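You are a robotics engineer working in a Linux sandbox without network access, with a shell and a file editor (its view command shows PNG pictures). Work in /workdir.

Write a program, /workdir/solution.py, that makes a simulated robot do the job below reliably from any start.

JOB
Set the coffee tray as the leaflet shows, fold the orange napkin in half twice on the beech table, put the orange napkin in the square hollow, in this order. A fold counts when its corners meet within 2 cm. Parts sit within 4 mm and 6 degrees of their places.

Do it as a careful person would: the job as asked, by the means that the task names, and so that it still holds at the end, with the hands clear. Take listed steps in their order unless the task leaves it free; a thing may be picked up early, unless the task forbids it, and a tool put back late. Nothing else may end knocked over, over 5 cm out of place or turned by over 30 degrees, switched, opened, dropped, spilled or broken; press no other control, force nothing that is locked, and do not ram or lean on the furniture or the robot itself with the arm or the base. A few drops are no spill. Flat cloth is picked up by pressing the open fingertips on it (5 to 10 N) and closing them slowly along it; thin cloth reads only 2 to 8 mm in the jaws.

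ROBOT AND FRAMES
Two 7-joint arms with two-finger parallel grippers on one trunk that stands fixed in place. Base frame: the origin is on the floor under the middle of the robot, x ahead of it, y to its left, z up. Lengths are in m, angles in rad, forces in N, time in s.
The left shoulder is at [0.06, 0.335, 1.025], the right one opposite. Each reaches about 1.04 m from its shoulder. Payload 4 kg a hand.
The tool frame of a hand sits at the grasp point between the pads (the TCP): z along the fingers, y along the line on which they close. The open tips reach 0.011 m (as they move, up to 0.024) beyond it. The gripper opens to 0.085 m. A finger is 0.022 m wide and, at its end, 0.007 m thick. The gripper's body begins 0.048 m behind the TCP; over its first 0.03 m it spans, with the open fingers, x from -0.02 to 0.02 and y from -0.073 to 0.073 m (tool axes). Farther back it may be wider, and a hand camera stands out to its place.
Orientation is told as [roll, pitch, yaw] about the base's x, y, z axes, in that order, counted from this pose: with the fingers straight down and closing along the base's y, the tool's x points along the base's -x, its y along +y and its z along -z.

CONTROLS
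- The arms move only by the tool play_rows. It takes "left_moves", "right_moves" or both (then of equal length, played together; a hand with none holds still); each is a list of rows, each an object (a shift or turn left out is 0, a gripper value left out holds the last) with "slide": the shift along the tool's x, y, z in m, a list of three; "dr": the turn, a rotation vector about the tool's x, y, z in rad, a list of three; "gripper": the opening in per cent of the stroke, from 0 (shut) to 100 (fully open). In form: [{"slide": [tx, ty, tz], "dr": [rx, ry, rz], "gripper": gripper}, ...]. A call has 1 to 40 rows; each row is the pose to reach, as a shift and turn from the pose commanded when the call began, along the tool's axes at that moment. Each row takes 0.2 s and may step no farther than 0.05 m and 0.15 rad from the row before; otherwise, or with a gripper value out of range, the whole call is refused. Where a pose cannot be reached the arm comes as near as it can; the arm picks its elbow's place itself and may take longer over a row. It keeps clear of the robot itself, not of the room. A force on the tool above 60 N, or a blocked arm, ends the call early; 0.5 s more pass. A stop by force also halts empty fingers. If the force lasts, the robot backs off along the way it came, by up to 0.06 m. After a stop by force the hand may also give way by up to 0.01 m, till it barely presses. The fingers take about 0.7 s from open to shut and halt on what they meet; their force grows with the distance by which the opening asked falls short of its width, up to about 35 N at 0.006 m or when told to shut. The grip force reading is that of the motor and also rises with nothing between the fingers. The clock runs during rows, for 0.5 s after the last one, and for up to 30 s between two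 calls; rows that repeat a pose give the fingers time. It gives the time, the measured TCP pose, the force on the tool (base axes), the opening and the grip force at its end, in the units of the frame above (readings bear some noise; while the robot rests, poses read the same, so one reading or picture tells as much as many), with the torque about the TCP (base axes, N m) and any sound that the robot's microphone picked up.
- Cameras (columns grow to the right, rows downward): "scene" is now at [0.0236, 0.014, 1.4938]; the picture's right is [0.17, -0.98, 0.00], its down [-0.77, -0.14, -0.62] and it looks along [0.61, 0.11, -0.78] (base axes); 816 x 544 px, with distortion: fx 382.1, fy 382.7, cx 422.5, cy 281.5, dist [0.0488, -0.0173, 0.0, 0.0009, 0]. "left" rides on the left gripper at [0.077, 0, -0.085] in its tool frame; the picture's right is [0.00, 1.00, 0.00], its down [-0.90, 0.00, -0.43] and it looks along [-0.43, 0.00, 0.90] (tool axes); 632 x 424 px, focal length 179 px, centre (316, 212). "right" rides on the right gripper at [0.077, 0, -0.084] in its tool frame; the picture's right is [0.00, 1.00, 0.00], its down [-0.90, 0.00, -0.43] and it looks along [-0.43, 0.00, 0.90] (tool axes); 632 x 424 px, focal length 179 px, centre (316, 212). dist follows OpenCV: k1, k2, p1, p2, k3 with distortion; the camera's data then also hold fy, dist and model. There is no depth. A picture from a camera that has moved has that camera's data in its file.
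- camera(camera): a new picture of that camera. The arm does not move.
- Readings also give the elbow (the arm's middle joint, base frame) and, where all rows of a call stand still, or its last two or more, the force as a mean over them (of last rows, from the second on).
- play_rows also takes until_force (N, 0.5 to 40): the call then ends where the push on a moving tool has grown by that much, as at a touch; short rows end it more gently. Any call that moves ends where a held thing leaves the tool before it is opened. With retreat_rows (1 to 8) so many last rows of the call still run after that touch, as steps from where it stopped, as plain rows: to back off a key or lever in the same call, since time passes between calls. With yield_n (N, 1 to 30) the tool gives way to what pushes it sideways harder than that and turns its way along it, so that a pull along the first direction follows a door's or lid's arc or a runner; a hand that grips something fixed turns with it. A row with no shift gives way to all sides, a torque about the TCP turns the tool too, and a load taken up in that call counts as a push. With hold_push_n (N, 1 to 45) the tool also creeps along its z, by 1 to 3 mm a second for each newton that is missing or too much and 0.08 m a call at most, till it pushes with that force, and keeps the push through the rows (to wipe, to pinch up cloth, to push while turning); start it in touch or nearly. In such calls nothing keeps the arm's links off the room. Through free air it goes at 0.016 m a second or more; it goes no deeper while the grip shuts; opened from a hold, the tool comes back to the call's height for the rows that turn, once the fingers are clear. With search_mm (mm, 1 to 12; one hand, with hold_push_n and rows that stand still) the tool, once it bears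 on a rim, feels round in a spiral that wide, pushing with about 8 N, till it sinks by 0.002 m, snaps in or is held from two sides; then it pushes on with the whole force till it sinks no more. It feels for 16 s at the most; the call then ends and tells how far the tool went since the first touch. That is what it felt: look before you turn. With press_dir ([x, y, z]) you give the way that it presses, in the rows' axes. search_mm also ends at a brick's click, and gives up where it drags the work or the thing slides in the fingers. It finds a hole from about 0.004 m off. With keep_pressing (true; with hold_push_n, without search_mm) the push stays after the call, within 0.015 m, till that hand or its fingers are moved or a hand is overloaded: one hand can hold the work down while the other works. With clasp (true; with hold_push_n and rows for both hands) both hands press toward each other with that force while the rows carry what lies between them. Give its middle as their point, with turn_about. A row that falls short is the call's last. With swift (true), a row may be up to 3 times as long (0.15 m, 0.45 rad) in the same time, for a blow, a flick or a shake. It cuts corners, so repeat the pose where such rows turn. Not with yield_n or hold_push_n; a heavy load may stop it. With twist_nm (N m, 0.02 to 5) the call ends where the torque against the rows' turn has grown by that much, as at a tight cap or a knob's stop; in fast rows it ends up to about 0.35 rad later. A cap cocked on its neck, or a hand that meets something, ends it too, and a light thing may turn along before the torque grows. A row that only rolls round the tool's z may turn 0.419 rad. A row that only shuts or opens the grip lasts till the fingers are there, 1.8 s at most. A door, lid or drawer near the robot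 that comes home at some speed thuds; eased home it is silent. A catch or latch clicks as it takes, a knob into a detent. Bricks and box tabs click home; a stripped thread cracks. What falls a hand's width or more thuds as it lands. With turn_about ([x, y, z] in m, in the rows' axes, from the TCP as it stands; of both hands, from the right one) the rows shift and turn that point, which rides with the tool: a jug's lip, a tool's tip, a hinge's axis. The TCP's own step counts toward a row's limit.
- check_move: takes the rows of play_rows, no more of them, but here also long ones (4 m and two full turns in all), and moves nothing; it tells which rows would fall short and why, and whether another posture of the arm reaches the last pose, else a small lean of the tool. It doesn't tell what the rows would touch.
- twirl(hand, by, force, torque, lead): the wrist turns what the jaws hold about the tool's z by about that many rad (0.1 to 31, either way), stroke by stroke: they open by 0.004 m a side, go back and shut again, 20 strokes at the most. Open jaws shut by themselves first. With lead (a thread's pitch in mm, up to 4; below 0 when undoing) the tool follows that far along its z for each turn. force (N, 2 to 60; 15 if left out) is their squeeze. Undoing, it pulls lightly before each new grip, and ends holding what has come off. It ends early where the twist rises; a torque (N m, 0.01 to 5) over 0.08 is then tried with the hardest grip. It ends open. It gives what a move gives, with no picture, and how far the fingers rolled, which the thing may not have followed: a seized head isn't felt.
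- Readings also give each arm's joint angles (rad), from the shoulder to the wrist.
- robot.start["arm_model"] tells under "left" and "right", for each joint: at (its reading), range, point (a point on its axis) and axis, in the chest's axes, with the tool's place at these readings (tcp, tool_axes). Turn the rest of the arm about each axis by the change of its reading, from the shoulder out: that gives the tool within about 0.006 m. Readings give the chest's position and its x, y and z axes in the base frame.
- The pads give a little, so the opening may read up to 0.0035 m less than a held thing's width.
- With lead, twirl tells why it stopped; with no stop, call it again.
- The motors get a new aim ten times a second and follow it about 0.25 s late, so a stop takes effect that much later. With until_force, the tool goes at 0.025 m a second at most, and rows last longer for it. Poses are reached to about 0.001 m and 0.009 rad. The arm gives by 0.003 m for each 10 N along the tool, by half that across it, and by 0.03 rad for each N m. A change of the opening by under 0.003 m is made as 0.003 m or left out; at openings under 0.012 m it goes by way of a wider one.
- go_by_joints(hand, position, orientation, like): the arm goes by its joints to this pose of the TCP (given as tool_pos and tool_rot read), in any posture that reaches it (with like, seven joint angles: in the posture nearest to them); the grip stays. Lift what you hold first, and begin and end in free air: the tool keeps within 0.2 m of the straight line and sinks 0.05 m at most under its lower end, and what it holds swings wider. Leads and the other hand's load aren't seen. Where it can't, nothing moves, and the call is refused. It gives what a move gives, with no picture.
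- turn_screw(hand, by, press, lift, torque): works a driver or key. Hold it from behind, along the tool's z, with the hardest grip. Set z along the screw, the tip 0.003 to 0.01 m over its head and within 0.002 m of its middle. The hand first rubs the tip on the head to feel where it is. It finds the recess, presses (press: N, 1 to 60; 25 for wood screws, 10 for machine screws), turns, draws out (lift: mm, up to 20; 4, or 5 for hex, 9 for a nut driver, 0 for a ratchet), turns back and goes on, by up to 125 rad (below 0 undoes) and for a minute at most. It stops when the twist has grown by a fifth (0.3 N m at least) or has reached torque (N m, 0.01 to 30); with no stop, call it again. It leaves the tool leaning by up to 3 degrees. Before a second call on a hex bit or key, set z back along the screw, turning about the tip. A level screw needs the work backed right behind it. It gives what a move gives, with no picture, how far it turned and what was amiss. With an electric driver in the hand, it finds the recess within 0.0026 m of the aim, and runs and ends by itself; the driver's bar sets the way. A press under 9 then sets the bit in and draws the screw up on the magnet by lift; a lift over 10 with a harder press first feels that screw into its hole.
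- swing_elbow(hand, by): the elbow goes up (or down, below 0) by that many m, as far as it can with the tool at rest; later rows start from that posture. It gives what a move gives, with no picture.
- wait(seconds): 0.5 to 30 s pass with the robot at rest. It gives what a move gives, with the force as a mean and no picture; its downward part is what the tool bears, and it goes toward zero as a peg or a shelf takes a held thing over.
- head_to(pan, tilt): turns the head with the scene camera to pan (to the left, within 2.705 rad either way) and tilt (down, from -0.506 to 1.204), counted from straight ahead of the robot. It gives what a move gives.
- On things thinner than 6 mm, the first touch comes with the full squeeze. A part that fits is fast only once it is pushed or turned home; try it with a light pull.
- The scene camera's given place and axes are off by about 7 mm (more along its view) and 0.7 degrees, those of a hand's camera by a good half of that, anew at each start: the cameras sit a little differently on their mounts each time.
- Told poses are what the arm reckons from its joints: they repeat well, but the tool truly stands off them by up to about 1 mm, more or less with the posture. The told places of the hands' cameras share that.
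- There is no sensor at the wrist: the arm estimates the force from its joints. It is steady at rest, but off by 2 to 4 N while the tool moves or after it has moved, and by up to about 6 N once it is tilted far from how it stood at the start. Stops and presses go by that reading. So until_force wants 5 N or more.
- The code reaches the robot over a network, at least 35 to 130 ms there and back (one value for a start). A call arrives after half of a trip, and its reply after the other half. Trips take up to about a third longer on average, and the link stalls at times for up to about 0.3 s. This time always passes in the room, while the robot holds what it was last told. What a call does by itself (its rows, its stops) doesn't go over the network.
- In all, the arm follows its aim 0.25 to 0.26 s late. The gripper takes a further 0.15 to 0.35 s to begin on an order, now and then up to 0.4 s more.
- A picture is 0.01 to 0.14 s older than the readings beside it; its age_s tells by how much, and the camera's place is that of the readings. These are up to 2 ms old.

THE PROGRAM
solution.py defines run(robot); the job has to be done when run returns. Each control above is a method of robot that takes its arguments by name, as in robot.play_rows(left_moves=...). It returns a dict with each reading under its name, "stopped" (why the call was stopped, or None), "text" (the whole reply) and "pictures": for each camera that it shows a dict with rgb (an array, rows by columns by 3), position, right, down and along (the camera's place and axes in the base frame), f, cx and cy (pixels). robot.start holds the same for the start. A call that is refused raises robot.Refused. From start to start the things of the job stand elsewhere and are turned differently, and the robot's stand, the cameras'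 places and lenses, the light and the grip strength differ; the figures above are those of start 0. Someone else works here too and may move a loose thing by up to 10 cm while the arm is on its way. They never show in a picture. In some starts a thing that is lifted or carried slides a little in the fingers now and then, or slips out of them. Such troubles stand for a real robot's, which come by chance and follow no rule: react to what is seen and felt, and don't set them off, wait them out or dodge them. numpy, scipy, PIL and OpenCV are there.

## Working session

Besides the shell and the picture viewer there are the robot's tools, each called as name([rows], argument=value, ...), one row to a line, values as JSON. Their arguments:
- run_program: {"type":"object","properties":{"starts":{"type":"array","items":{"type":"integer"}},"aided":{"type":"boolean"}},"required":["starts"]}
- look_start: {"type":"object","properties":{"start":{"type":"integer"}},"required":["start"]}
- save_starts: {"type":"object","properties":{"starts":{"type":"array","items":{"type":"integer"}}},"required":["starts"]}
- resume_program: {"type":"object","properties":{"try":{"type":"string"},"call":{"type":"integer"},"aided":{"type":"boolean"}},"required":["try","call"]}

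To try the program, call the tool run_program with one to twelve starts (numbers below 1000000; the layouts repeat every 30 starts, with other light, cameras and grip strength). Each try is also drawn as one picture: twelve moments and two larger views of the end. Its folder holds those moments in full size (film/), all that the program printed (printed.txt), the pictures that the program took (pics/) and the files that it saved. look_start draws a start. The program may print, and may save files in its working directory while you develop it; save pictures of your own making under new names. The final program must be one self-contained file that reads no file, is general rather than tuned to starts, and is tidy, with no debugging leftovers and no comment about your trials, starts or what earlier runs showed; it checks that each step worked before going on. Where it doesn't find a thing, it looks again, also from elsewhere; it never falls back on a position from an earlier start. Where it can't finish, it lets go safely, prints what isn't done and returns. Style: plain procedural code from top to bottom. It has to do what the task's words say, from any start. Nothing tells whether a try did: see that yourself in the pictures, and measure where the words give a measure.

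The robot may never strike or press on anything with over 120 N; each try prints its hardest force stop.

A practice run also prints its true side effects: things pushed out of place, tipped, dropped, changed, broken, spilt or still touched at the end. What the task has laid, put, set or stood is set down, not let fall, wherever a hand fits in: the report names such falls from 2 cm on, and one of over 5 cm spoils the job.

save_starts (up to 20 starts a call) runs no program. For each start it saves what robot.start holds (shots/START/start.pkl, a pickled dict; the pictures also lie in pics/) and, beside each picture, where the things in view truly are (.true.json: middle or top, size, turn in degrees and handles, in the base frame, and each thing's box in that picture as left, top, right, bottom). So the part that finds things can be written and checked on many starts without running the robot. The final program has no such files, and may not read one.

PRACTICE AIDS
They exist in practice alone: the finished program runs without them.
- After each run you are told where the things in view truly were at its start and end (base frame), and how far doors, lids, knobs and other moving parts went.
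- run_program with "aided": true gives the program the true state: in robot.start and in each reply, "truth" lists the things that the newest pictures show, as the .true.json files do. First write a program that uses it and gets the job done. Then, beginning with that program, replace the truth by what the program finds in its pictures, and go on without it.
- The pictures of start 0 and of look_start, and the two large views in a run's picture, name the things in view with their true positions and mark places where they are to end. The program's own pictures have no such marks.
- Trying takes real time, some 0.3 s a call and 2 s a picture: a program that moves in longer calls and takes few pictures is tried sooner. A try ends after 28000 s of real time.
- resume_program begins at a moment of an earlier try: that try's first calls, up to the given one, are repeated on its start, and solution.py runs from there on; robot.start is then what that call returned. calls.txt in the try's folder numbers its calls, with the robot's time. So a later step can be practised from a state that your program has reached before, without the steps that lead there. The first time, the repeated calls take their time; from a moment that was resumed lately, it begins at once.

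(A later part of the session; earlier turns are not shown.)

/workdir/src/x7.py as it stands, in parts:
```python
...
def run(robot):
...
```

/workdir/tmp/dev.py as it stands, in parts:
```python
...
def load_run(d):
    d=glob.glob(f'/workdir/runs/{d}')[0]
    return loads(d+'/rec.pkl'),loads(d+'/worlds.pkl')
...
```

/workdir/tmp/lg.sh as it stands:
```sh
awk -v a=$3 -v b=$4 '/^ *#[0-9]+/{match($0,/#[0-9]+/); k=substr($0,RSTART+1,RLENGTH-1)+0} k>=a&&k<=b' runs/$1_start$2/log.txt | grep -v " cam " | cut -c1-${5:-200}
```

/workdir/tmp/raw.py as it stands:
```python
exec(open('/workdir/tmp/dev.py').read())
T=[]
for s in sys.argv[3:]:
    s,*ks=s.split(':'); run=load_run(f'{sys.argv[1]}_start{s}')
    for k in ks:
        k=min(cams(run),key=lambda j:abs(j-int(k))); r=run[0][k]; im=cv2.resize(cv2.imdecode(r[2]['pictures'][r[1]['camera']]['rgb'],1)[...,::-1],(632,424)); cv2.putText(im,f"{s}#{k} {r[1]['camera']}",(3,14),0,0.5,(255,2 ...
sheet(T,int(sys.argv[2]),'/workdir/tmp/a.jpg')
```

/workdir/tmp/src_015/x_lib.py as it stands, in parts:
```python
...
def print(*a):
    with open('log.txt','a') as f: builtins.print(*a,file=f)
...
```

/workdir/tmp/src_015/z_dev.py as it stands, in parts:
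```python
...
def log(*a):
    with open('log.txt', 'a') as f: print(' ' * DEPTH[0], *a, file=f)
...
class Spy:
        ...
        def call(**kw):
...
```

View /workdir/tmp/a.jpg

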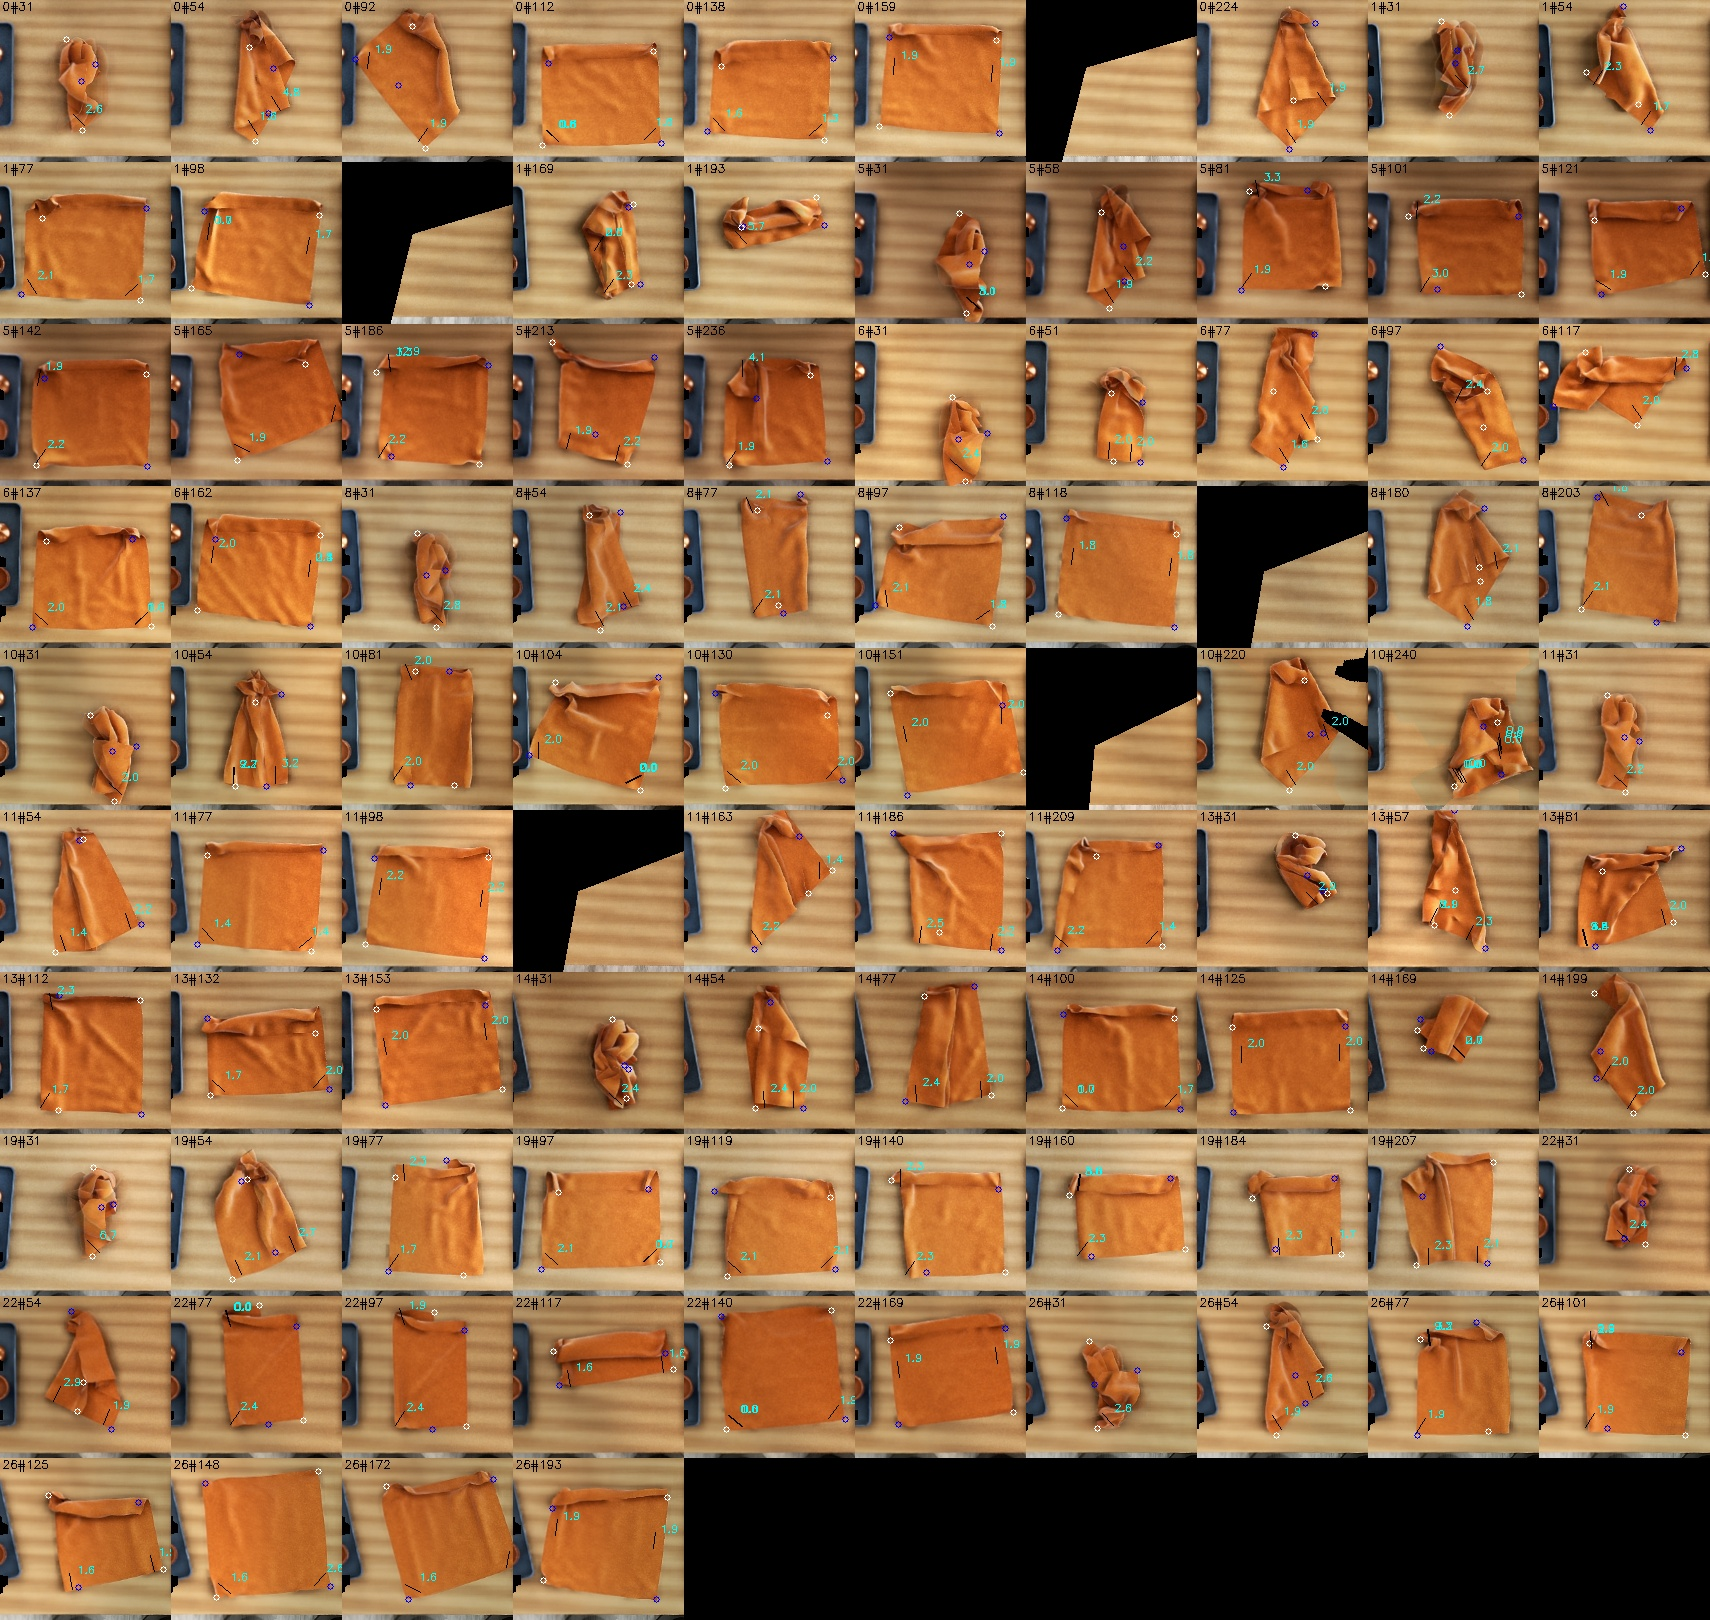

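```bash
cd /workdir; python3 tmp/raw.py 025 3 13:179:181:192 11:124:126:137 22:195:197:208 10:177:179:190 && echo ok; sh tmp/lg.sh 025 13 155 195 170
```

```text
ok
 > near_corners (<(709, 3)>) 
 < near_corners  {left:[0.0601, 0.128, 0.0], right:[0.1022, -0.1668, 0.0]} (0.2978, [0.0013, 0.0093, 0.0114, 0.0073], 0.9017) 
 RESULT spread 1222T
 > fold_once ({left:[0.0601, 0.128, 0.0], right:[0.1022, -0.1668, 0.0]}) 
  > pinch ({right:([0.2429, -0.1337, 0.0292], R(h1.71 t0.30)), left:([0.2045, 0.1355, 0.0292], R(h-1.43 t0.30))}, 0.0400) 
   #156 t264/1482  L6 [204.8, 137.0, 99.8] R(h-1.43 t0.30) F[0, 1, 1] w39.7 R6 [243.2, -133.5, 100.1] R(h1.71 t0.30) F[0, -1, 0] w40.0 
   #157 t266/1487  L3 [204.2, 134.0, 28.7] R(h-1.43 t0.30) F[-1, 1, 0] w39.7 R3 [243.1, -133.9, 29.5] R(h1.72 t0.30) F[1, -1, 0] w40.0 
   #158 t271/1508  L8 [205.6, 132.1, 26.6] R(h-1.43 t0.31) F[-1, 0, 7] w2.0 R8 [244.3, -130.5, 26.5] R(h1.72 t0.30) F[0, -2, 8] w2.0 MISS5 
      TRUE napkin [[304, -113, 26], [119, -163, 1], [77, 128, 5], [285, 145, 22]] 0.79 top 0.026 {}
   #159 t272/1521  L6 [205.0, 132.9, 40.5] R(h-1.43 t0.30) F[0, 0, 0] w2.0 MISS4 R6 [242.6, -131.0, 38.8] R(h1.71 t0.30) F[-2, -1, 0] w2.0 MISS6 
      TRUE napkin [[302, -114, 26], [119, -163, 1], [76, 128, 5], [283, 145, 22]] 0.78 top 0.029 {}
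  < pinch  True  
  #160 t278/1571  L25 [159.6, 96.9, 33.9] R(h-1.57 t0.30) F[-1, -2, 1] w2.0 R25 [160.2, -169.0, 34.0] R(h1.57 t0.30) F[-1, -1, -1] w2.0 
     TRUE napkin [[31, -189, 9], [32, -185, 8], [30, 109, 5], [32, 107, 1]] 0.48 top 0.023 {}
 < fold_once  True  
 RESULT fold1 [32, 107, 1] [-2, 2, 4] [1, 4, -1] [0, -296, 8] max 298 top 23
 > fold_again (<(548, 3)>) 
  #165 t285/1625  L18 [112.3, 97.2, 33.7] R(h-1.57 t0.30) F[-1, 0, 0] w2.0 R18 [110.0, -169.1, 34.1] R(h1.57 t0.30) F[1, -1, 0] w2.0 
     TRUE napkin [[-22, -187, -2], [-20, -184, -2], [-18, 110, 0], [-10, 108, -12]] 0.47 top 0.023 {}
  #166 t286/1635  R2 [110.0, -169.2, 34.2] R(h1.57 t0.30) F[1, -1, 1] w40.0 
     TRUE napkin [[-23, -183, -14], [-22, -180, -13], [-18, 110, 2], [-10, 109, -12]] 0.47 top 0.022 {}
  #167 t289/1651  R6 [149.2, -169.2, 93.1] R(h1.57 t0.30) F[2, -1, -1] w40.0 
  #168 t293/1679  R7 [-29.1, -50.6, 120.4] R(h1.57 t0.90) F[0, 0, -3] w40.0 
  > scoop ({right:(0.0965, R(h1.57 t0.90))}) 
   #169 t295/1691  R7 [-34.6, 96.9, 4.3] R(h1.57 t0.91) F[2, 1, -3] w64.1 
   #170 t297/1702  R7 [2.1, 95.3, 38.5] R(h1.57 t0.90) F[0, 1, -6] w64.1 
      TRUE napkin [[-22, -182, -17], [-21, -180, -16], [-15, 109, 14], [-11, 107, 10]] 0.47 top 0.022 {}
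   #171 t300/1723  R12 [-19.9, 97.3, 21.2] R(h1.57 t0.90) F[2, 0, 1] w2.3 
      TRUE napkin [[-22, -182, -17], [-21, -180, -16], [-15, 107, 19], [-12, 105, 15]] 0.47 top 0.022 {}
  < scoop  True  
  #172 t310/1815  L32 [116.0, -164.1, 40.2] R(h1.59 t0.30) F[-7, 2, 1] w2.0 R32 [-9.2, -173.0, 31.8] R(h-1.57 t0.45) F[5, 3, 3] w2.3 
     TRUE napkin [[-30, -198, -22], [-29, -201, -20], [-8, -177, 27], [-5, -181, 23]] 0.26 top 0.029 {}
  #173 t312/1837  R2 [-8.4, -172.7, 32.7] R(h-1.57 t0.46) F[0, 0, -1] w20.0 
     TRUE napkin [[-22, -200, -29], [-22, -200, -28], [-12, -188, 21], [-8, -188, 25]] 0.25 top 0.030 {}
  #174 t313/1848  R4 [-53.1, -174.5, 84.6] R(h-1.57 t0.44) F[-1, 2, -2] w19.7 
     TRUE napkin [[-21, -201, -29], [-22, -200, -28], [-11, -196, -1], [-13, -193, 12]] 0.25 top 0.029 {}
  #175 t315/1856  L2 [117.9, -162.6, 41.1] R(h1.60 t0.30) F[-1, 2, 1] w39.7 
  #176 t318/1861  L6 [155.7, -161.4, 70.3] R(h1.59 t0.29) F[0, 1, 1] w39.7 MISS31 left hand out of reach, approached as far as the arm can: row 5 (row 5: joint 4 at its e
 < fold_again  True  
 #177 t324/1870  L27 [90.6, -100.0, 203.9] R(h1.58 t0.01) F[0, 0, 0] w39.7 R27 [90.1, -270.0, 206.7] R(h1.57 t0.40) F[0, -1, 0] w39.7 
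 RESULT fold2 [-13, -193, 12] [2, -3, -13] [-1, 1, 2] [-8, -8, -42] max 43 top 20 True 0.005 0.09
 > put_napkin (<(369, 3)>) 
  > scoop ({left:(-0.0736, R(h1.36 t0.80)), right:(-0.1796, R(h1.78 t0.80))}) 
   #182 t331/1886  L10 [-23.6, -67.7, 3.9] R(h1.36 t0.80) F[0, -1, 1] w73.7 R10 [-25.9, -185.3, 3.7] R(h1.78 t0.79) F[0, 0, -3] w73.7 
   #183 t333/1901  L7 [10.0, -68.7, 38.7] R(h1.36 t0.79) F[0, 1, 0] w73.7 R7 [10.2, -184.1, 38.4] R(h1.78 t0.79) F[2, -1, -4] w73.9 
      TRUE napkin [[-26, -195, -14], [-9, -198, 6], [-9, -193, 15], [-5, -190, 28]] 0.25 top 0.031 {}
   #184 t336/1929  L12 [-18.2, -67.6, 23.9] R(h1.36 t0.81) F[2, -2, 9] w4.1 MISS5 R12 [-19.1, -185.9, 23.7] R(h1.78 t0.81) F[2, -1, 1] w3.5 MISS4 
      TRUE napkin [[-13, -201, -4], [-6, -196, 9], [-10, -191, 14], [-12, -188, 18]] 0.24 top 0.027 {}
  < scoop  True  
  #185 t342/2010  L31 [96.9, -245.5, 38.9] R(h1.41 t0.61) F[1, 1, 5] w3.5 MISS5 R31 [99.3, -363.5, 39.1] R(h1.74 t0.61) F[2, -1, -1] w3.2 MISS4 
     TRUE napkin [[100, -377, 12], [109, -374, 22], [106, -368, 27], [104, -366, 31]] 0.24 top 0.042 {}
  #186 t349/2067  L2 [96.4, -245.1, 37.6] R(h1.41 t0.61) F[0, 2, 4] w19.1 R2 [99.1, -363.4, 39.2] R(h1.74 t0.61) F[2, 0, -3] w20.0 
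     TRUE napkin [[95, -376, 9], [101, -374, 18], [101, -371, 27], [102, -368, 34]] 0.26 top 0.037 {}
  #187 t351/2080  L5 [51.7, -227.7, 86.1] R(h1.41 t0.61) F[-1, -1, 1] w19.7 R5 [55.0, -381.5, 88.6] R(h1.73 t0.61) F[0, 0, -3] w20.0 
     TRUE napkin [[91, -374, 16], [91, -374, 17], [101, -371, 27], [102, -368, 35]] 0.26 top 0.035 {}
 < put_napkin  True  
 #188 t355/2086  L18 [10.6, 402.9, 262.2] R(h0.00 t0.20) F[2, 1, 0] w19.7 
 #189 t356/2088  R2 [55.0, -381.8, 145.6] R(h1.73 t0.61) F[0, 0, -3] w20.0 
 #190 t360/2092  R16 [99.9, -318.7, 165.4] R(h0.20 t0.10) F[0, -1, 0] w85.3 
 RESULT put [102, -368, 35] [-1, -3, -8] [0, 0, 1] [-11, -6, -19] max 22 top 35 True
```

View /workdir/tmp/a.jpg

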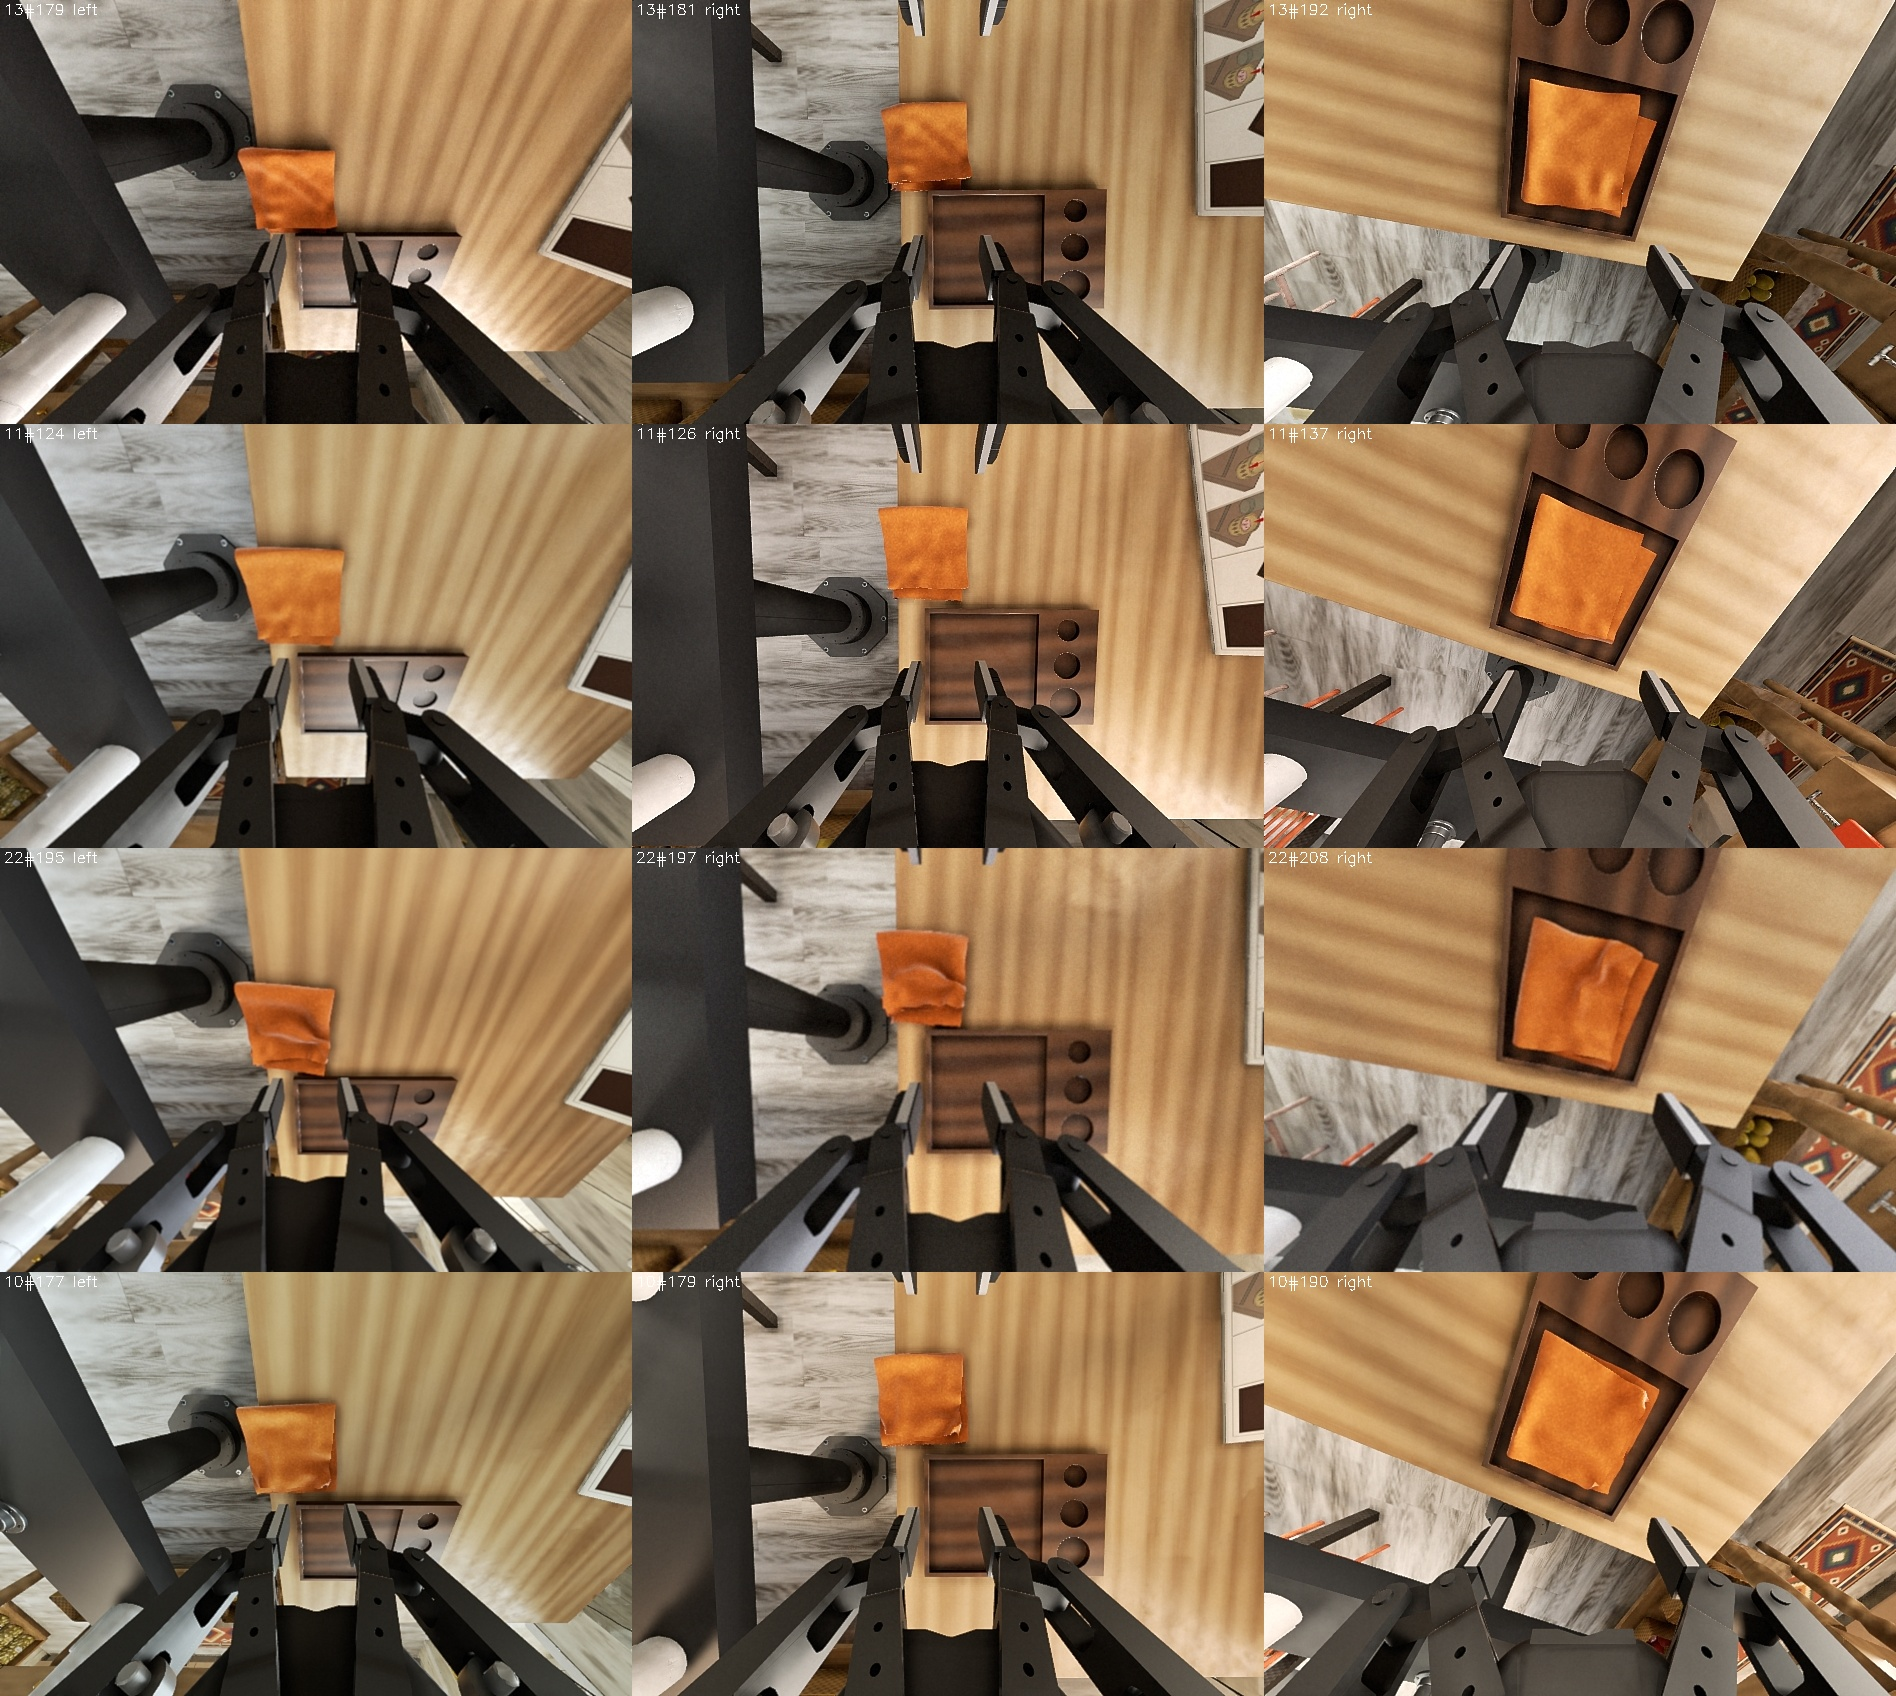

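```bash
cd /workdir; grep -h "out of reach\|blocked\|itself" runs/025_start*/log.txt | cut -c1-330 | head -20; grep -c "out of reach" runs/025_start*/log.txt
```

```text
 #218 t385/2154  L18 [63.5, 234.4, 243.4] R(h-0.59 t0.18) F[0, -2, 2] w39.9 MISS97 R18 [252.4, -101.0, 174.1] R(h1.35 t0.53) F[2, 2, 0] w39.6 MISS146 left hand out of reach, approached as far as the arm can: row 8 (row 8: joint 6, 7 at its end (1 is at the shoulder); short by 0.003 m and 0.035 rad)
   #223 t388/2167  L14 [62.8, 233.6, 243.5] R(h-0.60 t0.20) F[3, -3, 2] w39.9 MISS262 R14 [251.0, -100.3, 173.9] R(h1.41 t0.53) F[3, 2, 0] w39.6 MISS99 left hand out of reach, approached as far as the arm can: row 1 (row 1: joint 6, 7 at its end (1 is at the shoulder); short by 0.001 m and 0.07 rad)
   #228 t400/2230  L14 [64.6, 15.2, 123.3] R(h-1.01 t0.69) F[0, -1, 2] w2.0 MISS234 R14 [177.2, -100.8, 127.7] R(h1.76 t0.68) F[1, 2, 0] w2.0 MISS253 left hand out of reach, approached as far as the arm can: row 1 (row 1: joint 7 at its end (1 is at the shoulder); short by 0.008 m and 0.052 rad)
    #229 t401/2237  L17 [64.2, 19.8, 123.8] R(h-1.00 t0.69) F[1, 0, 2] w2.0 MISS63 R17 [176.8, -108.1, 128.0] R(h1.76 t0.68) F[1, 2, 0] w2.0 MISS61 left hand out of reach, approached as far as the arm can: row 2 (row 2: joint 7 at its end (1 is at the shoulder); short by 0.004 m and 0.0 rad)
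   #231 t403/2253  L20 [64.0, 19.7, 124.5] R(h-1.00 t0.69) F[2, 0, 4] w2.0 MISS150 R20 [162.1, -105.6, 155.1] R(h1.66 t0.66) F[2, 1, 0] w2.0 MISS234 left hand out of reach, approached as far as the arm can: row 1 (row 1: joint 7 at its end (1 is at the shoulder); short by 0.028 m and 0.087 rad)
   #232 t404/2260  L9 [64.0, 19.8, 124.6] R(h-1.00 t0.69) F[2, 0, 4] w2.0 MISS152 R9 [166.3, -102.0, 154.4] R(h1.57 t0.64) F[2, 1, 1] w2.0 MISS42 left hand out of reach, approached as far as the arm can: row 1 (row 1: joint 7 at its end (1 is at the shoulder); short by 0.017 m and 0.087 rad)
   #235 t406/2274  L9 [64.0, 19.8, 124.6] R(h-1.00 t0.69) F[1, -2, 2] w2.0 MISS224 R9 [176.2, -99.3, 142.3] R(h1.50 t0.64) F[2, 1, 0] w2.0 MISS134 left hand out of reach, approached as far as the arm can: row 1 (row 1: joint 7 at its end (1 is at the shoulder); short by 0.025 m and 0.087 rad)
 #238 t410/2287  L10 [66.9, 27.3, 184.3] R(h-1.02 t0.67) F[2, -2, 3] w39.9 MISS195 R10 [172.8, -111.2, 203.5] R(h1.50 t0.61) F[1, 1, 1] w39.9 MISS88 left hand out of reach, approached as far as the arm can: row 2 (row 2: joint 7 at its end (1 is at the shoulder); short by 0.017 m and 0.052 rad)
   #243 t414/2294  L8 [67.0, 27.3, 184.4] R(h-1.02 t0.67) F[2, -2, 3] w39.9 MISS92 R8 [172.3, -111.9, 202.8] R(h1.61 t0.57) F[1, 2, 0] w39.9 MISS134 left hand out of reach, approached as far as the arm can: row 1 (row 1: joint 7 at its end (1 is at the shoulder); short by 0.0 m and 0.07 rad)
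   #244 t415/2296  L9 [65.1, 27.2, 179.1] R(h-1.02 t0.66) F[0, -2, 3] w39.9 MISS153 R9 [165.3, -116.3, 184.2] R(h1.65 t0.56) F[1, 2, 0] w40.5 MISS173 left hand out of reach, approached as far as the arm can: row 1 (row 1: joint 7 at its end (1 is at the shoulder); short by 0.012 m and 0.017 rad)
   #248 t422/2305  L8 [65.2, 22.4, 177.9] R(h-1.03 t0.64) F[1, -4, 4] w44.0 MISS152 R8 [155.0, -114.2, 169.1] R(h1.69 t0.56) F[1, 2, 0] w44.0 MISS156 left hand out of reach, approached as far as the arm can: row 1 (row 1: joint 7 at its end (1 is at the shoulder); short by 0.007 m and 0.017 rad)
   #252 t428/2316  L7 [65.6, 16.6, 176.1] R(h-1.05 t0.64) F[1, -3, 2] w48.5 MISS150 R7 [145.9, -114.2, 154.2] R(h1.72 t0.55) F[3, 0, 0] w47.6 MISS140 left hand out of reach, approached as far as the arm can: row 1 (row 1: joint 7 at its end (1 is at the shoulder); short by 0.011 m and 0.017 rad)
 #258 t440/2331  L9 [73.9, 16.9, 239.9] R(h-1.07 t0.62) F[1, -1, 5] w39.9 MISS201 R9 [143.6, -117.7, 214.4] R(h1.71 t0.52) F[1, 2, 0] w40.5 MISS78 left hand out of reach, approached as far as the arm can: row 2 (row 2: joint 7 at its end (1 is at the shoulder); short by 0.021 m and 0.07 rad)
  #176 t318/1861  L6 [155.7, -161.4, 70.3] R(h1.59 t0.29) F[0, 1, 1] w39.7 MISS31 left hand out of reach, approached as far as the arm can: row 5 (row 5: joint 4 at its end (1 is at the shoulder); short by 0.011 m and 0.0 rad)
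   #219 t397/2283  L2 [259.5, 124.0, 39.6] R(h-0.55 t0.31) F[-1, -2, 0] w19.6 MISS5 R2 [253.3, -129.0, 38.0] R(h2.62 t0.37) F[-1, -1, 0] w19.9 MISS5 right hand out of reach, approached as far as the arm can: row 1 (row 1: the arm is stretched; short by 0.0 m and 0.052 rad)
runs/025_start0/log.txt:0
runs/025_start1/log.txt:0
runs/025_start10/log.txt:13
runs/025_start11/log.txt:0
runs/025_start13/log.txt:1
runs/025_start14/log.txt:0
runs/025_start19/log.txt:0
runs/025_start22/log.txt:0
runs/025_start26/log.txt:0
runs/025_start5/log.txt:0
runs/025_start6/log.txt:0
runs/025_start8/log.txt:1
```

```bash
cd /workdir; cat > tmp/fo.py <<'E'
import re,sys,glob,numpy as np
for d in sorted(glob.glob(f'/workdir/runs/{sys.argv[1]}_start*'),key=lambda d:int(d.split('start')[1])):
    on=False;order=None;last=None;call=''
    for l in open(d+'/log.txt'):
        m=re.match(r' *#(\d+) t',l)
        if m: call='#'+m.group(1)+' '+' '.join(f'{a}{b}' for a,b in re.findall(r' ([LR]\d+) .*?( w[\d.]+)',l))
        if 'TRUE napkin' in l:
            last=np.array(eval(l[l.index('[['):l.index(']]')+2]))
            if on and len(sys.argv)>2 and not re.search(sys.argv[2],call): continue
            if on: print('   ',call.ljust(26),last[order].tolist())
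        if '> fold_again' in l:
            on=True; order=np.argsort(-last[:,1]); print(d[14:].ljust(30),last[order].tolist())
        if 'RESULT fold2' in l: print('    ',l.strip()[-24:])
        if 'RESULT put' in l: on=False
E
python3 tmp/fo.py 025 'R12|L3\d|R4 |L5|L18' | awk '/_start/{p=($1!~/start(1|6)$/)} p'
```

```text
025_start0                     [[42, 130, 1], [32, 121, 1], [37, -167, 1], [31, -175, 1]]
    #171 L18 w1.9 R18 w1.9     [[-13, 129, -8], [-18, 121, -14], [-10, -168, -14], [-20, -174, -13]]
    #177 R12 w1.9              [[-12, 127, 15], [-22, 114, 23], [-8, -162, -24], [-18, -172, -18]]
    #178 L32 w1.9 R32 w1.9     [[-5, -180, 21], [-10, -160, 33], [-8, -164, -28], [-19, -175, -23]]
      38 top 28 True 0.0 0.09
    #190 L12 w4.8 R12 w4.8     [[-15, -179, 18], [-16, -167, 17], [-21, -158, -22], [-10, -170, 9]]
    #191 L32 w3.8 R32 w3.5     [[105, -372, 37], [104, -361, 37], [151, -297, 9], [108, -364, 28]]
    #193 L4 w19.8 R4 w19.8     [[94, -372, 21], [94, -365, 17], [151, -297, 9], [86, -366, 9]]
025_start8                     [[37, 121, 1], [33, 109, 1], [36, -176, 1], [32, -183, 1]]
    #130 L18 w1.8 R18 w1.8     [[-9, 119, -19], [-15, 107, -19], [-17, -176, -9], [-17, -185, -9]]
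    #136 R12 w3.2              [[-2, 117, 6], [-14, 107, 14], [-17, -172, -10], [-19, -179, -11]]
    #137 L32 w2.1 R32 w3.5     [[1, -168, 14], [-7, -138, 31], [-17, -182, -22], [-21, -191, -19]]
     53 top 35 True 0.01 0.09
    #149 L12 w4.6 R12 w2.8     [[-12, -179, 15], [-16, -157, 21], [-12, -179, 13], [-16, -188, 19]]
    #150 L32 w3.8 R32 w2.4     [[105, -368, 32], [101, -345, 38], [105, -368, 30], [102, -377, 36]]
    #152 L4 w19.9 R4 w19.6     [[101, -367, 24], [91, -347, 22], [97, -366, 9], [90, -376, 9]]
025_start10                    [[37, 119, 1], [33, 117, 1], [31, -173, 7], [30, -176, 5]]
    #163 L18 w2.0 R18 w2.0     [[-12, 111, -23], [-15, 111, -21], [-16, -180, 4], [-18, -182, -2]]
    #169 R12 w2.0              [[-9, 104, 10], [-26, 106, 24], [-18, -178, 3], [-19, -181, -3]]
    #170 L32 w2.0 R32 w2.4     [[-4, -158, 18], [-14, -154, 39], [-19, -186, 6], [-21, -188, -2]]
      top 23 True 0.005 0.115
    #182 L12 w3.2 R12 w3.6     [[-10, -156, 16], [-14, -185, 20], [-14, -183, 18], [-14, -185, 16]]
    #183 L32 w3.2 R32 w2.7     [[105, -348, 29], [102, -377, 34], [102, -375, 32], [102, -377, 31]]
    #185 L5 w20.1 R5 w20.1     [[99, -351, 23], [88, -378, 15], [88, -376, 12], [88, -377, 11]]
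025_start11                    [[37, 122, 1], [32, 114, 4], [36, -176, 2], [29, -179, 1]]
    #110 L18 w2.2 R18 w2.2     [[-8, 123, -14], [-18, 115, -15], [-8, -173, -19], [-8, -180, -20]]
    #116 R12 w2.5              [[-12, 119, 9], [-11, 106, 8], [-1, -170, -26], [-2, -180, -25]]
    #117 L32 w2.2 R32 w2.5     [[-8, -167, 19], [-8, -149, 18], [-4, -172, -27], [-5, -182, -25]]
    #119 R4 w20.5              [[-8, -170, 18], [-8, -162, 9], [-5, -172, -27], [-5, -182, -25]]
     3 top 19 True 0.01 0.115
    #129 L12 w3.2 R12 w5.0     [[-16, -168, 14], [-15, -159, 12], [-3, -168, -2], [-8, -179, 2]]
    #130 L32 w3.2 R32 w4.7     [[105, -363, 35], [106, -354, 33], [115, -364, 17], [111, -375, 22]]
    #132 L5 w20.5 R5 w20.5     [[99, -363, 28], [98, -359, 21], [89, -368, 9], [91, -379, 12]]
025_start13                    [[30, 109, 5], [32, 107, 1], [32, -185, 8], [31, -189, 9]]
    #165 L18 w2.0 R18 w2.0     [[-18, 110, 0], [-10, 108, -12], [-20, -184, -2], [-22, -187, -2]]
    #171 R12 w2.3              [[-15, 107, 19], [-12, 105, 15], [-21, -180, -16], [-22, -182, -17]]
    #172 L32 w2.0 R32 w2.3     [[-8, -177, 27], [-5, -181, 23], [-29, -201, -20], [-30, -198, -22]]
    #174 R4 w19.7              [[-11, -196, -1], [-13, -193, 12], [-22, -200, -28], [-21, -201, -29]]
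     3 top 20 True 0.005 0.09
    #184 L12 w4.1 R12 w3.5     [[-10, -191, 14], [-12, -188, 18], [-6, -196, 9], [-13, -201, -4]]
    #185 L31 w3.5 R31 w3.2     [[106, -368, 27], [104, -366, 31], [109, -374, 22], [100, -377, 12]]
    #187 L5 w19.7 R5 w20.0     [[101, -371, 27], [102, -368, 35], [91, -374, 17], [91, -374, 16]]
025_start14                    [[33, 113, 1], [30, 110, 1], [32, -179, 5], [40, -184, 7]]
    #137 L18 w2.0 R18 w2.0     [[-10, 120, -4], [-9, 117, -13], [-10, -172, -22], [-13, -177, -19]]
    #143 R12 w2.0              [[-10, 117, 9], [-12, 112, 10], [-9, -169, -26], [-10, -174, -26]]
    #144 L32 w2.0 R32 w2.0     [[-5, -176, 18], [-5, -176, 20], [-13, -178, -23], [-14, -182, -24]]
     38 top 19 True 0.01 0.09
    #156 L12 w3.1 R12 w0.0     [[-8, -190, 6], [-16, -188, 19], [-23, -157, -21], [-27, -173, -23]]
025_start22                    [[51, 125, 2], [40, 117, 1], [31, -166, 1], [34, -179, 4]]
    #181 L18 w1.9 R18 w1.9     [[-7, 123, -3], [-10, 114, -20], [-13, -167, -22], [-16, -180, -21]]
    #187 R12 w1.9              [[-13, 119, 11], [-14, 110, 12], [-7, -164, -25], [-10, -178, -27]]
    #188 L32 w1.9 R32 w1.9     [[-9, -168, 20], [-9, -165, 21], [-15, -173, -23], [-17, -184, -25]]
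      top 23 True 0.005 0.115
    #200 L12 w3.2 R12 w6.0     [[-14, -168, 14], [-19, -162, 21], [-13, -171, 9], [-8, -181, 4]]
    #201 L31 w3.2 R31 w3.2     [[104, -353, 37], [100, -347, 44], [105, -356, 32], [109, -367, 26]]
    #203 L5 w19.9 R5 w19.6     [[90, -355, 17], [86, -354, 23], [69, -358, 11], [71, -365, 14]]
025_start26                    [[28, 112, 2], [39, 98, 14], [34, -186, 1], [32, -187, 9]]
    #205 L18 w1.9 R18 w1.9     [[-12, 113, -11], [-13, 98, 10], [-6, -183, -13], [-19, -186, 4]]
    #211 R12 w1.9              [[-14, 108, 18], [-6, 87, 13], [-1, -180, -25], [-24, -179, -14]]
    #212 L32 w1.9 R32 w1.9     [[-6, -172, 24], [-7, -151, 12], [-2, -197, -27], [-25, -197, -15]]
     45 top 18 True 0.01 0.09
    #224 L12 w3.5 R12 w2.9     [[-16, -172, 19], [-6, -156, 8], [2, -183, -10], [-26, -183, 29]]
    #225 L32 w3.5 R32 w2.6     [[102, -358, 39], [109, -342, 26], [118, -368, 8], [94, -368, 50]]
    #227 L5 w19.5 R5 w20.5     [[95, -359, 32], [104, -345, 18], [106, -374, 9], [87, -375, 40]]
```

```bash
cd /workdir; cat > tmp/jt.py <<'E'
exec(open('/workdir/tmp/dev.py').read())
for s in sys.argv[2:]:
    s,*ks=s.split(':'); run=load_run(f'{sys.argv[1]}_start{s}')
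    for k in map(int,ks):
        o=run[0][k][2]
        if 'left_joint angles' in o: print(s,k,'L',np.round(o['left_joint angles'],2).tolist(),np.round(o['left_elbow'],2).tolist(),'R',np.round(o['right_joint angles'],2).tolist(),np.round(o['right_elbow'],2).tolist())
E
python3 tmp/jt.py 025 10:0:158:169:170:175:180:182:183:185:186:203:217:218 13:160:171:172:176:182:185:188 0:178:188:191:194; sh tmp/lg.sh 025 14 144 158 200
```

```text
10 0 L [-0.13, 0.48, 0.69, 1.35, -0.31, 1.41, -2.33] [0.26, 0.36, 1.4] R [0.8, 0.34, 0.01, 1.36, -0.0, 1.44, 2.35] [0.16, -0.23, 1.42]
10 158 L [-0.31, 0.99, -0.29, 1.28, -0.07, 0.95, 1.77] [0.39, 0.44, 1.26] R [0.54, 1.11, 0.13, 0.92, -0.45, 1.01, 1.09] [0.39, -0.14, 1.21]
10 169 L [-0.34, 0.88, -0.28, 1.55, -0.11, 0.79, 1.82] [0.36, 0.44, 1.3] R [1.45, 1.39, 0.4, 0.7, 0.6, 0.99, -0.16] [0.12, 0.08, 1.1]
10 170 L [0.51, 1.05, 0.51, 1.13, -0.69, 1.32, -1.48] [0.38, 0.16, 1.23] R [1.42, 0.94, 0.71, 1.72, -0.45, 0.4, -2.19] [0.12, 0.01, 1.27]
10 175 L [0.74, 0.71, 0.7, 1.3, -0.45, 1.29, -1.61] [0.27, 0.15, 1.34] R [-0.03, 0.73, -0.64, 1.35, 0.06, 0.98, 1.11] [0.34, -0.35, 1.34]
10 180 L [-0.2, 1.74, -1.35, 2.53, -0.67, -2.04, -0.61] [0.47, 0.42, 0.96] R [0.79, 1.02, -0.04, 2.26, -0.09, -1.04, 1.08] [0.32, -0.08, 1.25]
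10 182 L [-0.15, 1.47, -1.19, 2.53, -0.77, -1.82, -0.83] [0.47, 0.4, 1.07] R [0.78, 0.96, -0.03, 2.27, -0.09, -1.0, 1.09] [0.31, -0.09, 1.27]
10 183 L [0.09, 1.36, -1.33, 1.7, -1.2, -1.39, -0.29] [0.47, 0.3, 1.12] R [-0.29, 0.92, -0.55, 2.07, 0.48, -0.3, 1.28] [0.38, -0.43, 1.28]
10 185 L [0.1, 1.26, -1.4, 1.82, -1.3, -1.47, -0.36] [0.46, 0.3, 1.16] R [-0.44, 0.8, -0.65, 2.2, 0.54, -0.27, 1.25] [0.33, -0.46, 1.32]
10 186 L [-1.07, 1.28, -2.12, 1.67, -1.82, -1.92, 2.41] [0.24, 0.69, 1.15] R [-0.44, 0.8, -0.65, 2.2, 0.54, -0.27, 1.25] [0.33, -0.46, 1.32]
10 203 L [-1.08, 1.26, -2.1, 1.68, -1.83, -1.88, 2.42] [0.23, 0.69, 1.16] R [0.58, 1.16, -0.38, 0.53, 0.25, 1.08, 0.37] [0.39, -0.13, 1.19]
10 217 L [-1.08, 1.26, -2.1, 1.68, -1.83, -1.88, 2.42] [0.23, 0.69, 1.16] R [0.48, 1.34, -0.41, 0.44, 0.22, 0.71, 0.57] [0.42, -0.15, 1.13]
10 218 L [-0.88, 1.43, -2.22, 1.46, -1.7, -2.05, 3.06] [0.31, 0.66, 1.09] R [0.37, 1.1, -0.51, 0.68, 0.25, 0.93, 0.7] [0.41, -0.2, 1.22]
13 160 L [-0.11, 0.98, -0.39, 1.32, 0.04, 0.83, 1.43] [0.41, 0.37, 1.26] R [0.05, 1.03, -0.44, 1.24, 0.12, 0.83, 1.22] [0.42, -0.32, 1.24]
13 171 L [-0.13, 0.91, -0.39, 1.52, 0.0, 0.72, 1.46] [0.39, 0.38, 1.29] R [1.05, 1.14, -0.4, 1.48, 1.64, 1.16, -0.87] [0.26, -0.0, 1.2]
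13 172 L [0.61, 1.25, 0.35, 0.61, -0.6, 1.47, -1.93] [0.39, 0.1, 1.16] R [1.04, 0.72, 0.44, 2.15, -0.27, -0.03, -2.05] [0.21, -0.09, 1.34]
13 176 L [0.5, 1.44, 0.55, 0.02, -0.82, 1.79, -2.1] [0.43, 0.14, 1.08] R [1.27, 0.58, 0.64, 2.22, -0.29, 0.11, -2.05] [0.13, -0.11, 1.37]
13 182 L [0.7, 0.97, -0.19, 2.35, -0.46, -1.02, -1.78] [0.33, 0.11, 1.26] R [0.57, 1.0, -0.08, 2.52, -0.2, -1.17, 1.26] [0.36, -0.14, 1.25]
13 185 L [1.02, 0.95, 0.33, 1.54, -0.59, 0.11, -1.81] [0.24, 0.04, 1.27] R [-0.46, 0.82, -0.51, 2.12, 0.13, -0.22, 1.71] [0.33, -0.47, 1.31]
13 188 L [-0.24, 0.27, 0.23, 1.72, -0.18, 0.99, 0.54] [0.17, 0.36, 1.43] R [-0.62, 0.67, -0.62, 2.24, 0.18, -0.14, 1.68] [0.27, -0.49, 1.36]
0 178 L [0.6, 1.13, 0.43, 0.92, -0.66, 1.37, -1.72] [0.38, 0.12, 1.2] R [1.19, 0.78, 0.53, 2.01, -0.25, 0.12, -2.19] [0.18, -0.06, 1.32]
0 188 L [0.94, 0.94, 0.16, 2.43, -0.4, -0.89, -2.04] [0.27, 0.06, 1.27] R [0.68, 1.02, 0.0, 2.44, -0.05, -1.16, 1.12] [0.34, -0.11, 1.25]
0 191 L [1.1, 0.95, 0.48, 1.56, -0.35, 0.22, -2.11] [0.22, 0.02, 1.27] R [-0.49, 0.88, -0.56, 2.09, 0.6, -0.21, 1.3] [0.34, -0.49, 1.29]
0 194 L [-0.7, 0.3, -0.37, 1.69, 0.05, 0.98, 0.33] [0.15, 0.41, 1.43] R [-0.68, 0.77, -0.71, 2.2, 0.66, -0.14, 1.26] [0.28, -0.52, 1.33]
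  #144 t281/1521  L32 [114.7, -149.9, 41.8] R(h1.59 t0.31) F[-4, 0, -1] w2.0 R32 [-11.0, -161.2, 30.7] R(h-1.57 t0.46) F[2, -2, 0] w2.0 
     TRUE napkin [[-14, -182, -24], [-5, -176, 20], [-5, -176, 18], [-13, -178, -23]] 0.24 top 0.037 {}
  #145 t282/1531  R2 [-13.1, -162.5, 28.1] R(h-1.57 t0.45) F[-1, -2, -1] w20.4 
     TRUE napkin [[-12, -182, -25], [-10, -186, 12], [-1, -188, 5], [-11, -179, -24]] 0.24 top 0.038 {}
  #146 t284/1542  R4 [-53.8, -163.3, 82.8] R(h-1.57 t0.45) F[0, -2, 0] w20.4 
  #147 t286/1552  L2 [116.7, -148.4, 41.7] R(h1.59 t0.30) F[-1, 0, -1] w40.1 
  #148 t288/1555  L5 [157.0, -148.3, 103.4] R(h1.59 t0.30) F[0, -2, 0] w40.1 
 < fold_again  True  
 #149 t295/1565  L27 [89.9, -108.6, 201.8] R(h1.57 t0.00) F[-1, -3, -1] w40.1 R27 [89.4, -275.9, 207.2] R(h1.57 t0.39) F[0, -2, 0] w40.5 
 RESULT fold2 [-11, -185, 13] [10, -3, -8] [1, 3, 1] [-1, 3, -38] max 38 top 19 True 0.01 0.09
 > put_napkin (<(313, 3)>) 
  > scoop ({left:(-0.1021, R(h1.36 t0.80)), right:(-0.2081, R(h1.78 t0.80))}) 
   #154 t301/1576  L10 [-25.9, -96.6, 3.6] R(h1.36 t0.79) F[1, -2, -1] w74.1 R10 [-25.3, -212.5, 3.6] R(h1.78 t0.80) F[0, -2, 0] w73.1 
   #155 t304/1592  L7 [10.5, -97.7, 39.4] R(h1.36 t0.79) F[0, -2, -3] w74.1 R7 [10.1, -213.3, 38.8] R(h1.78 t0.79) F[-2, -4, -2] w73.1 
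      TRUE napkin [[-21, -177, -17], [-9, -186, 14], [-1, -187, 4], [-26, -170, -8]] 0.25 top 0.033 {}
   #156 t307/1615  L12 [-20.5, -96.4, 24.4] R(h1.36 t0.81) F[-2, -1, 7] w3.1 MISS5 R12 [-20.9, -215.0, 19.8] R(h1.78 t0.79) F[-1, -3, -1] w0.0 
      TRUE napkin [[-27, -173, -23], [-16, -188, 19], [-8, -190, 6], [-23, -157, -21]] 0.24 top 0.030 {}
  < scoop  False  
 < put_napkin  False  
 RESULT put failed
 > draw_out () 
  #157 t313/1666  R21 [12.8, -627.8, 258.2] R(h-0.00 t0.20) F[0, -2, -2] w40.1 
  #158 t314/1678  L2 [-20.5, -94.9, 99.6] R(h1.36 t0.79) F[-1, -2, -2] w2.7 MISS5 
     TRUE napkin [[-38, -141, 37], [-29, -181, 79], [-25, -179, 64], [-32, -136, 43]] 0.18 top 0.105 {}
```

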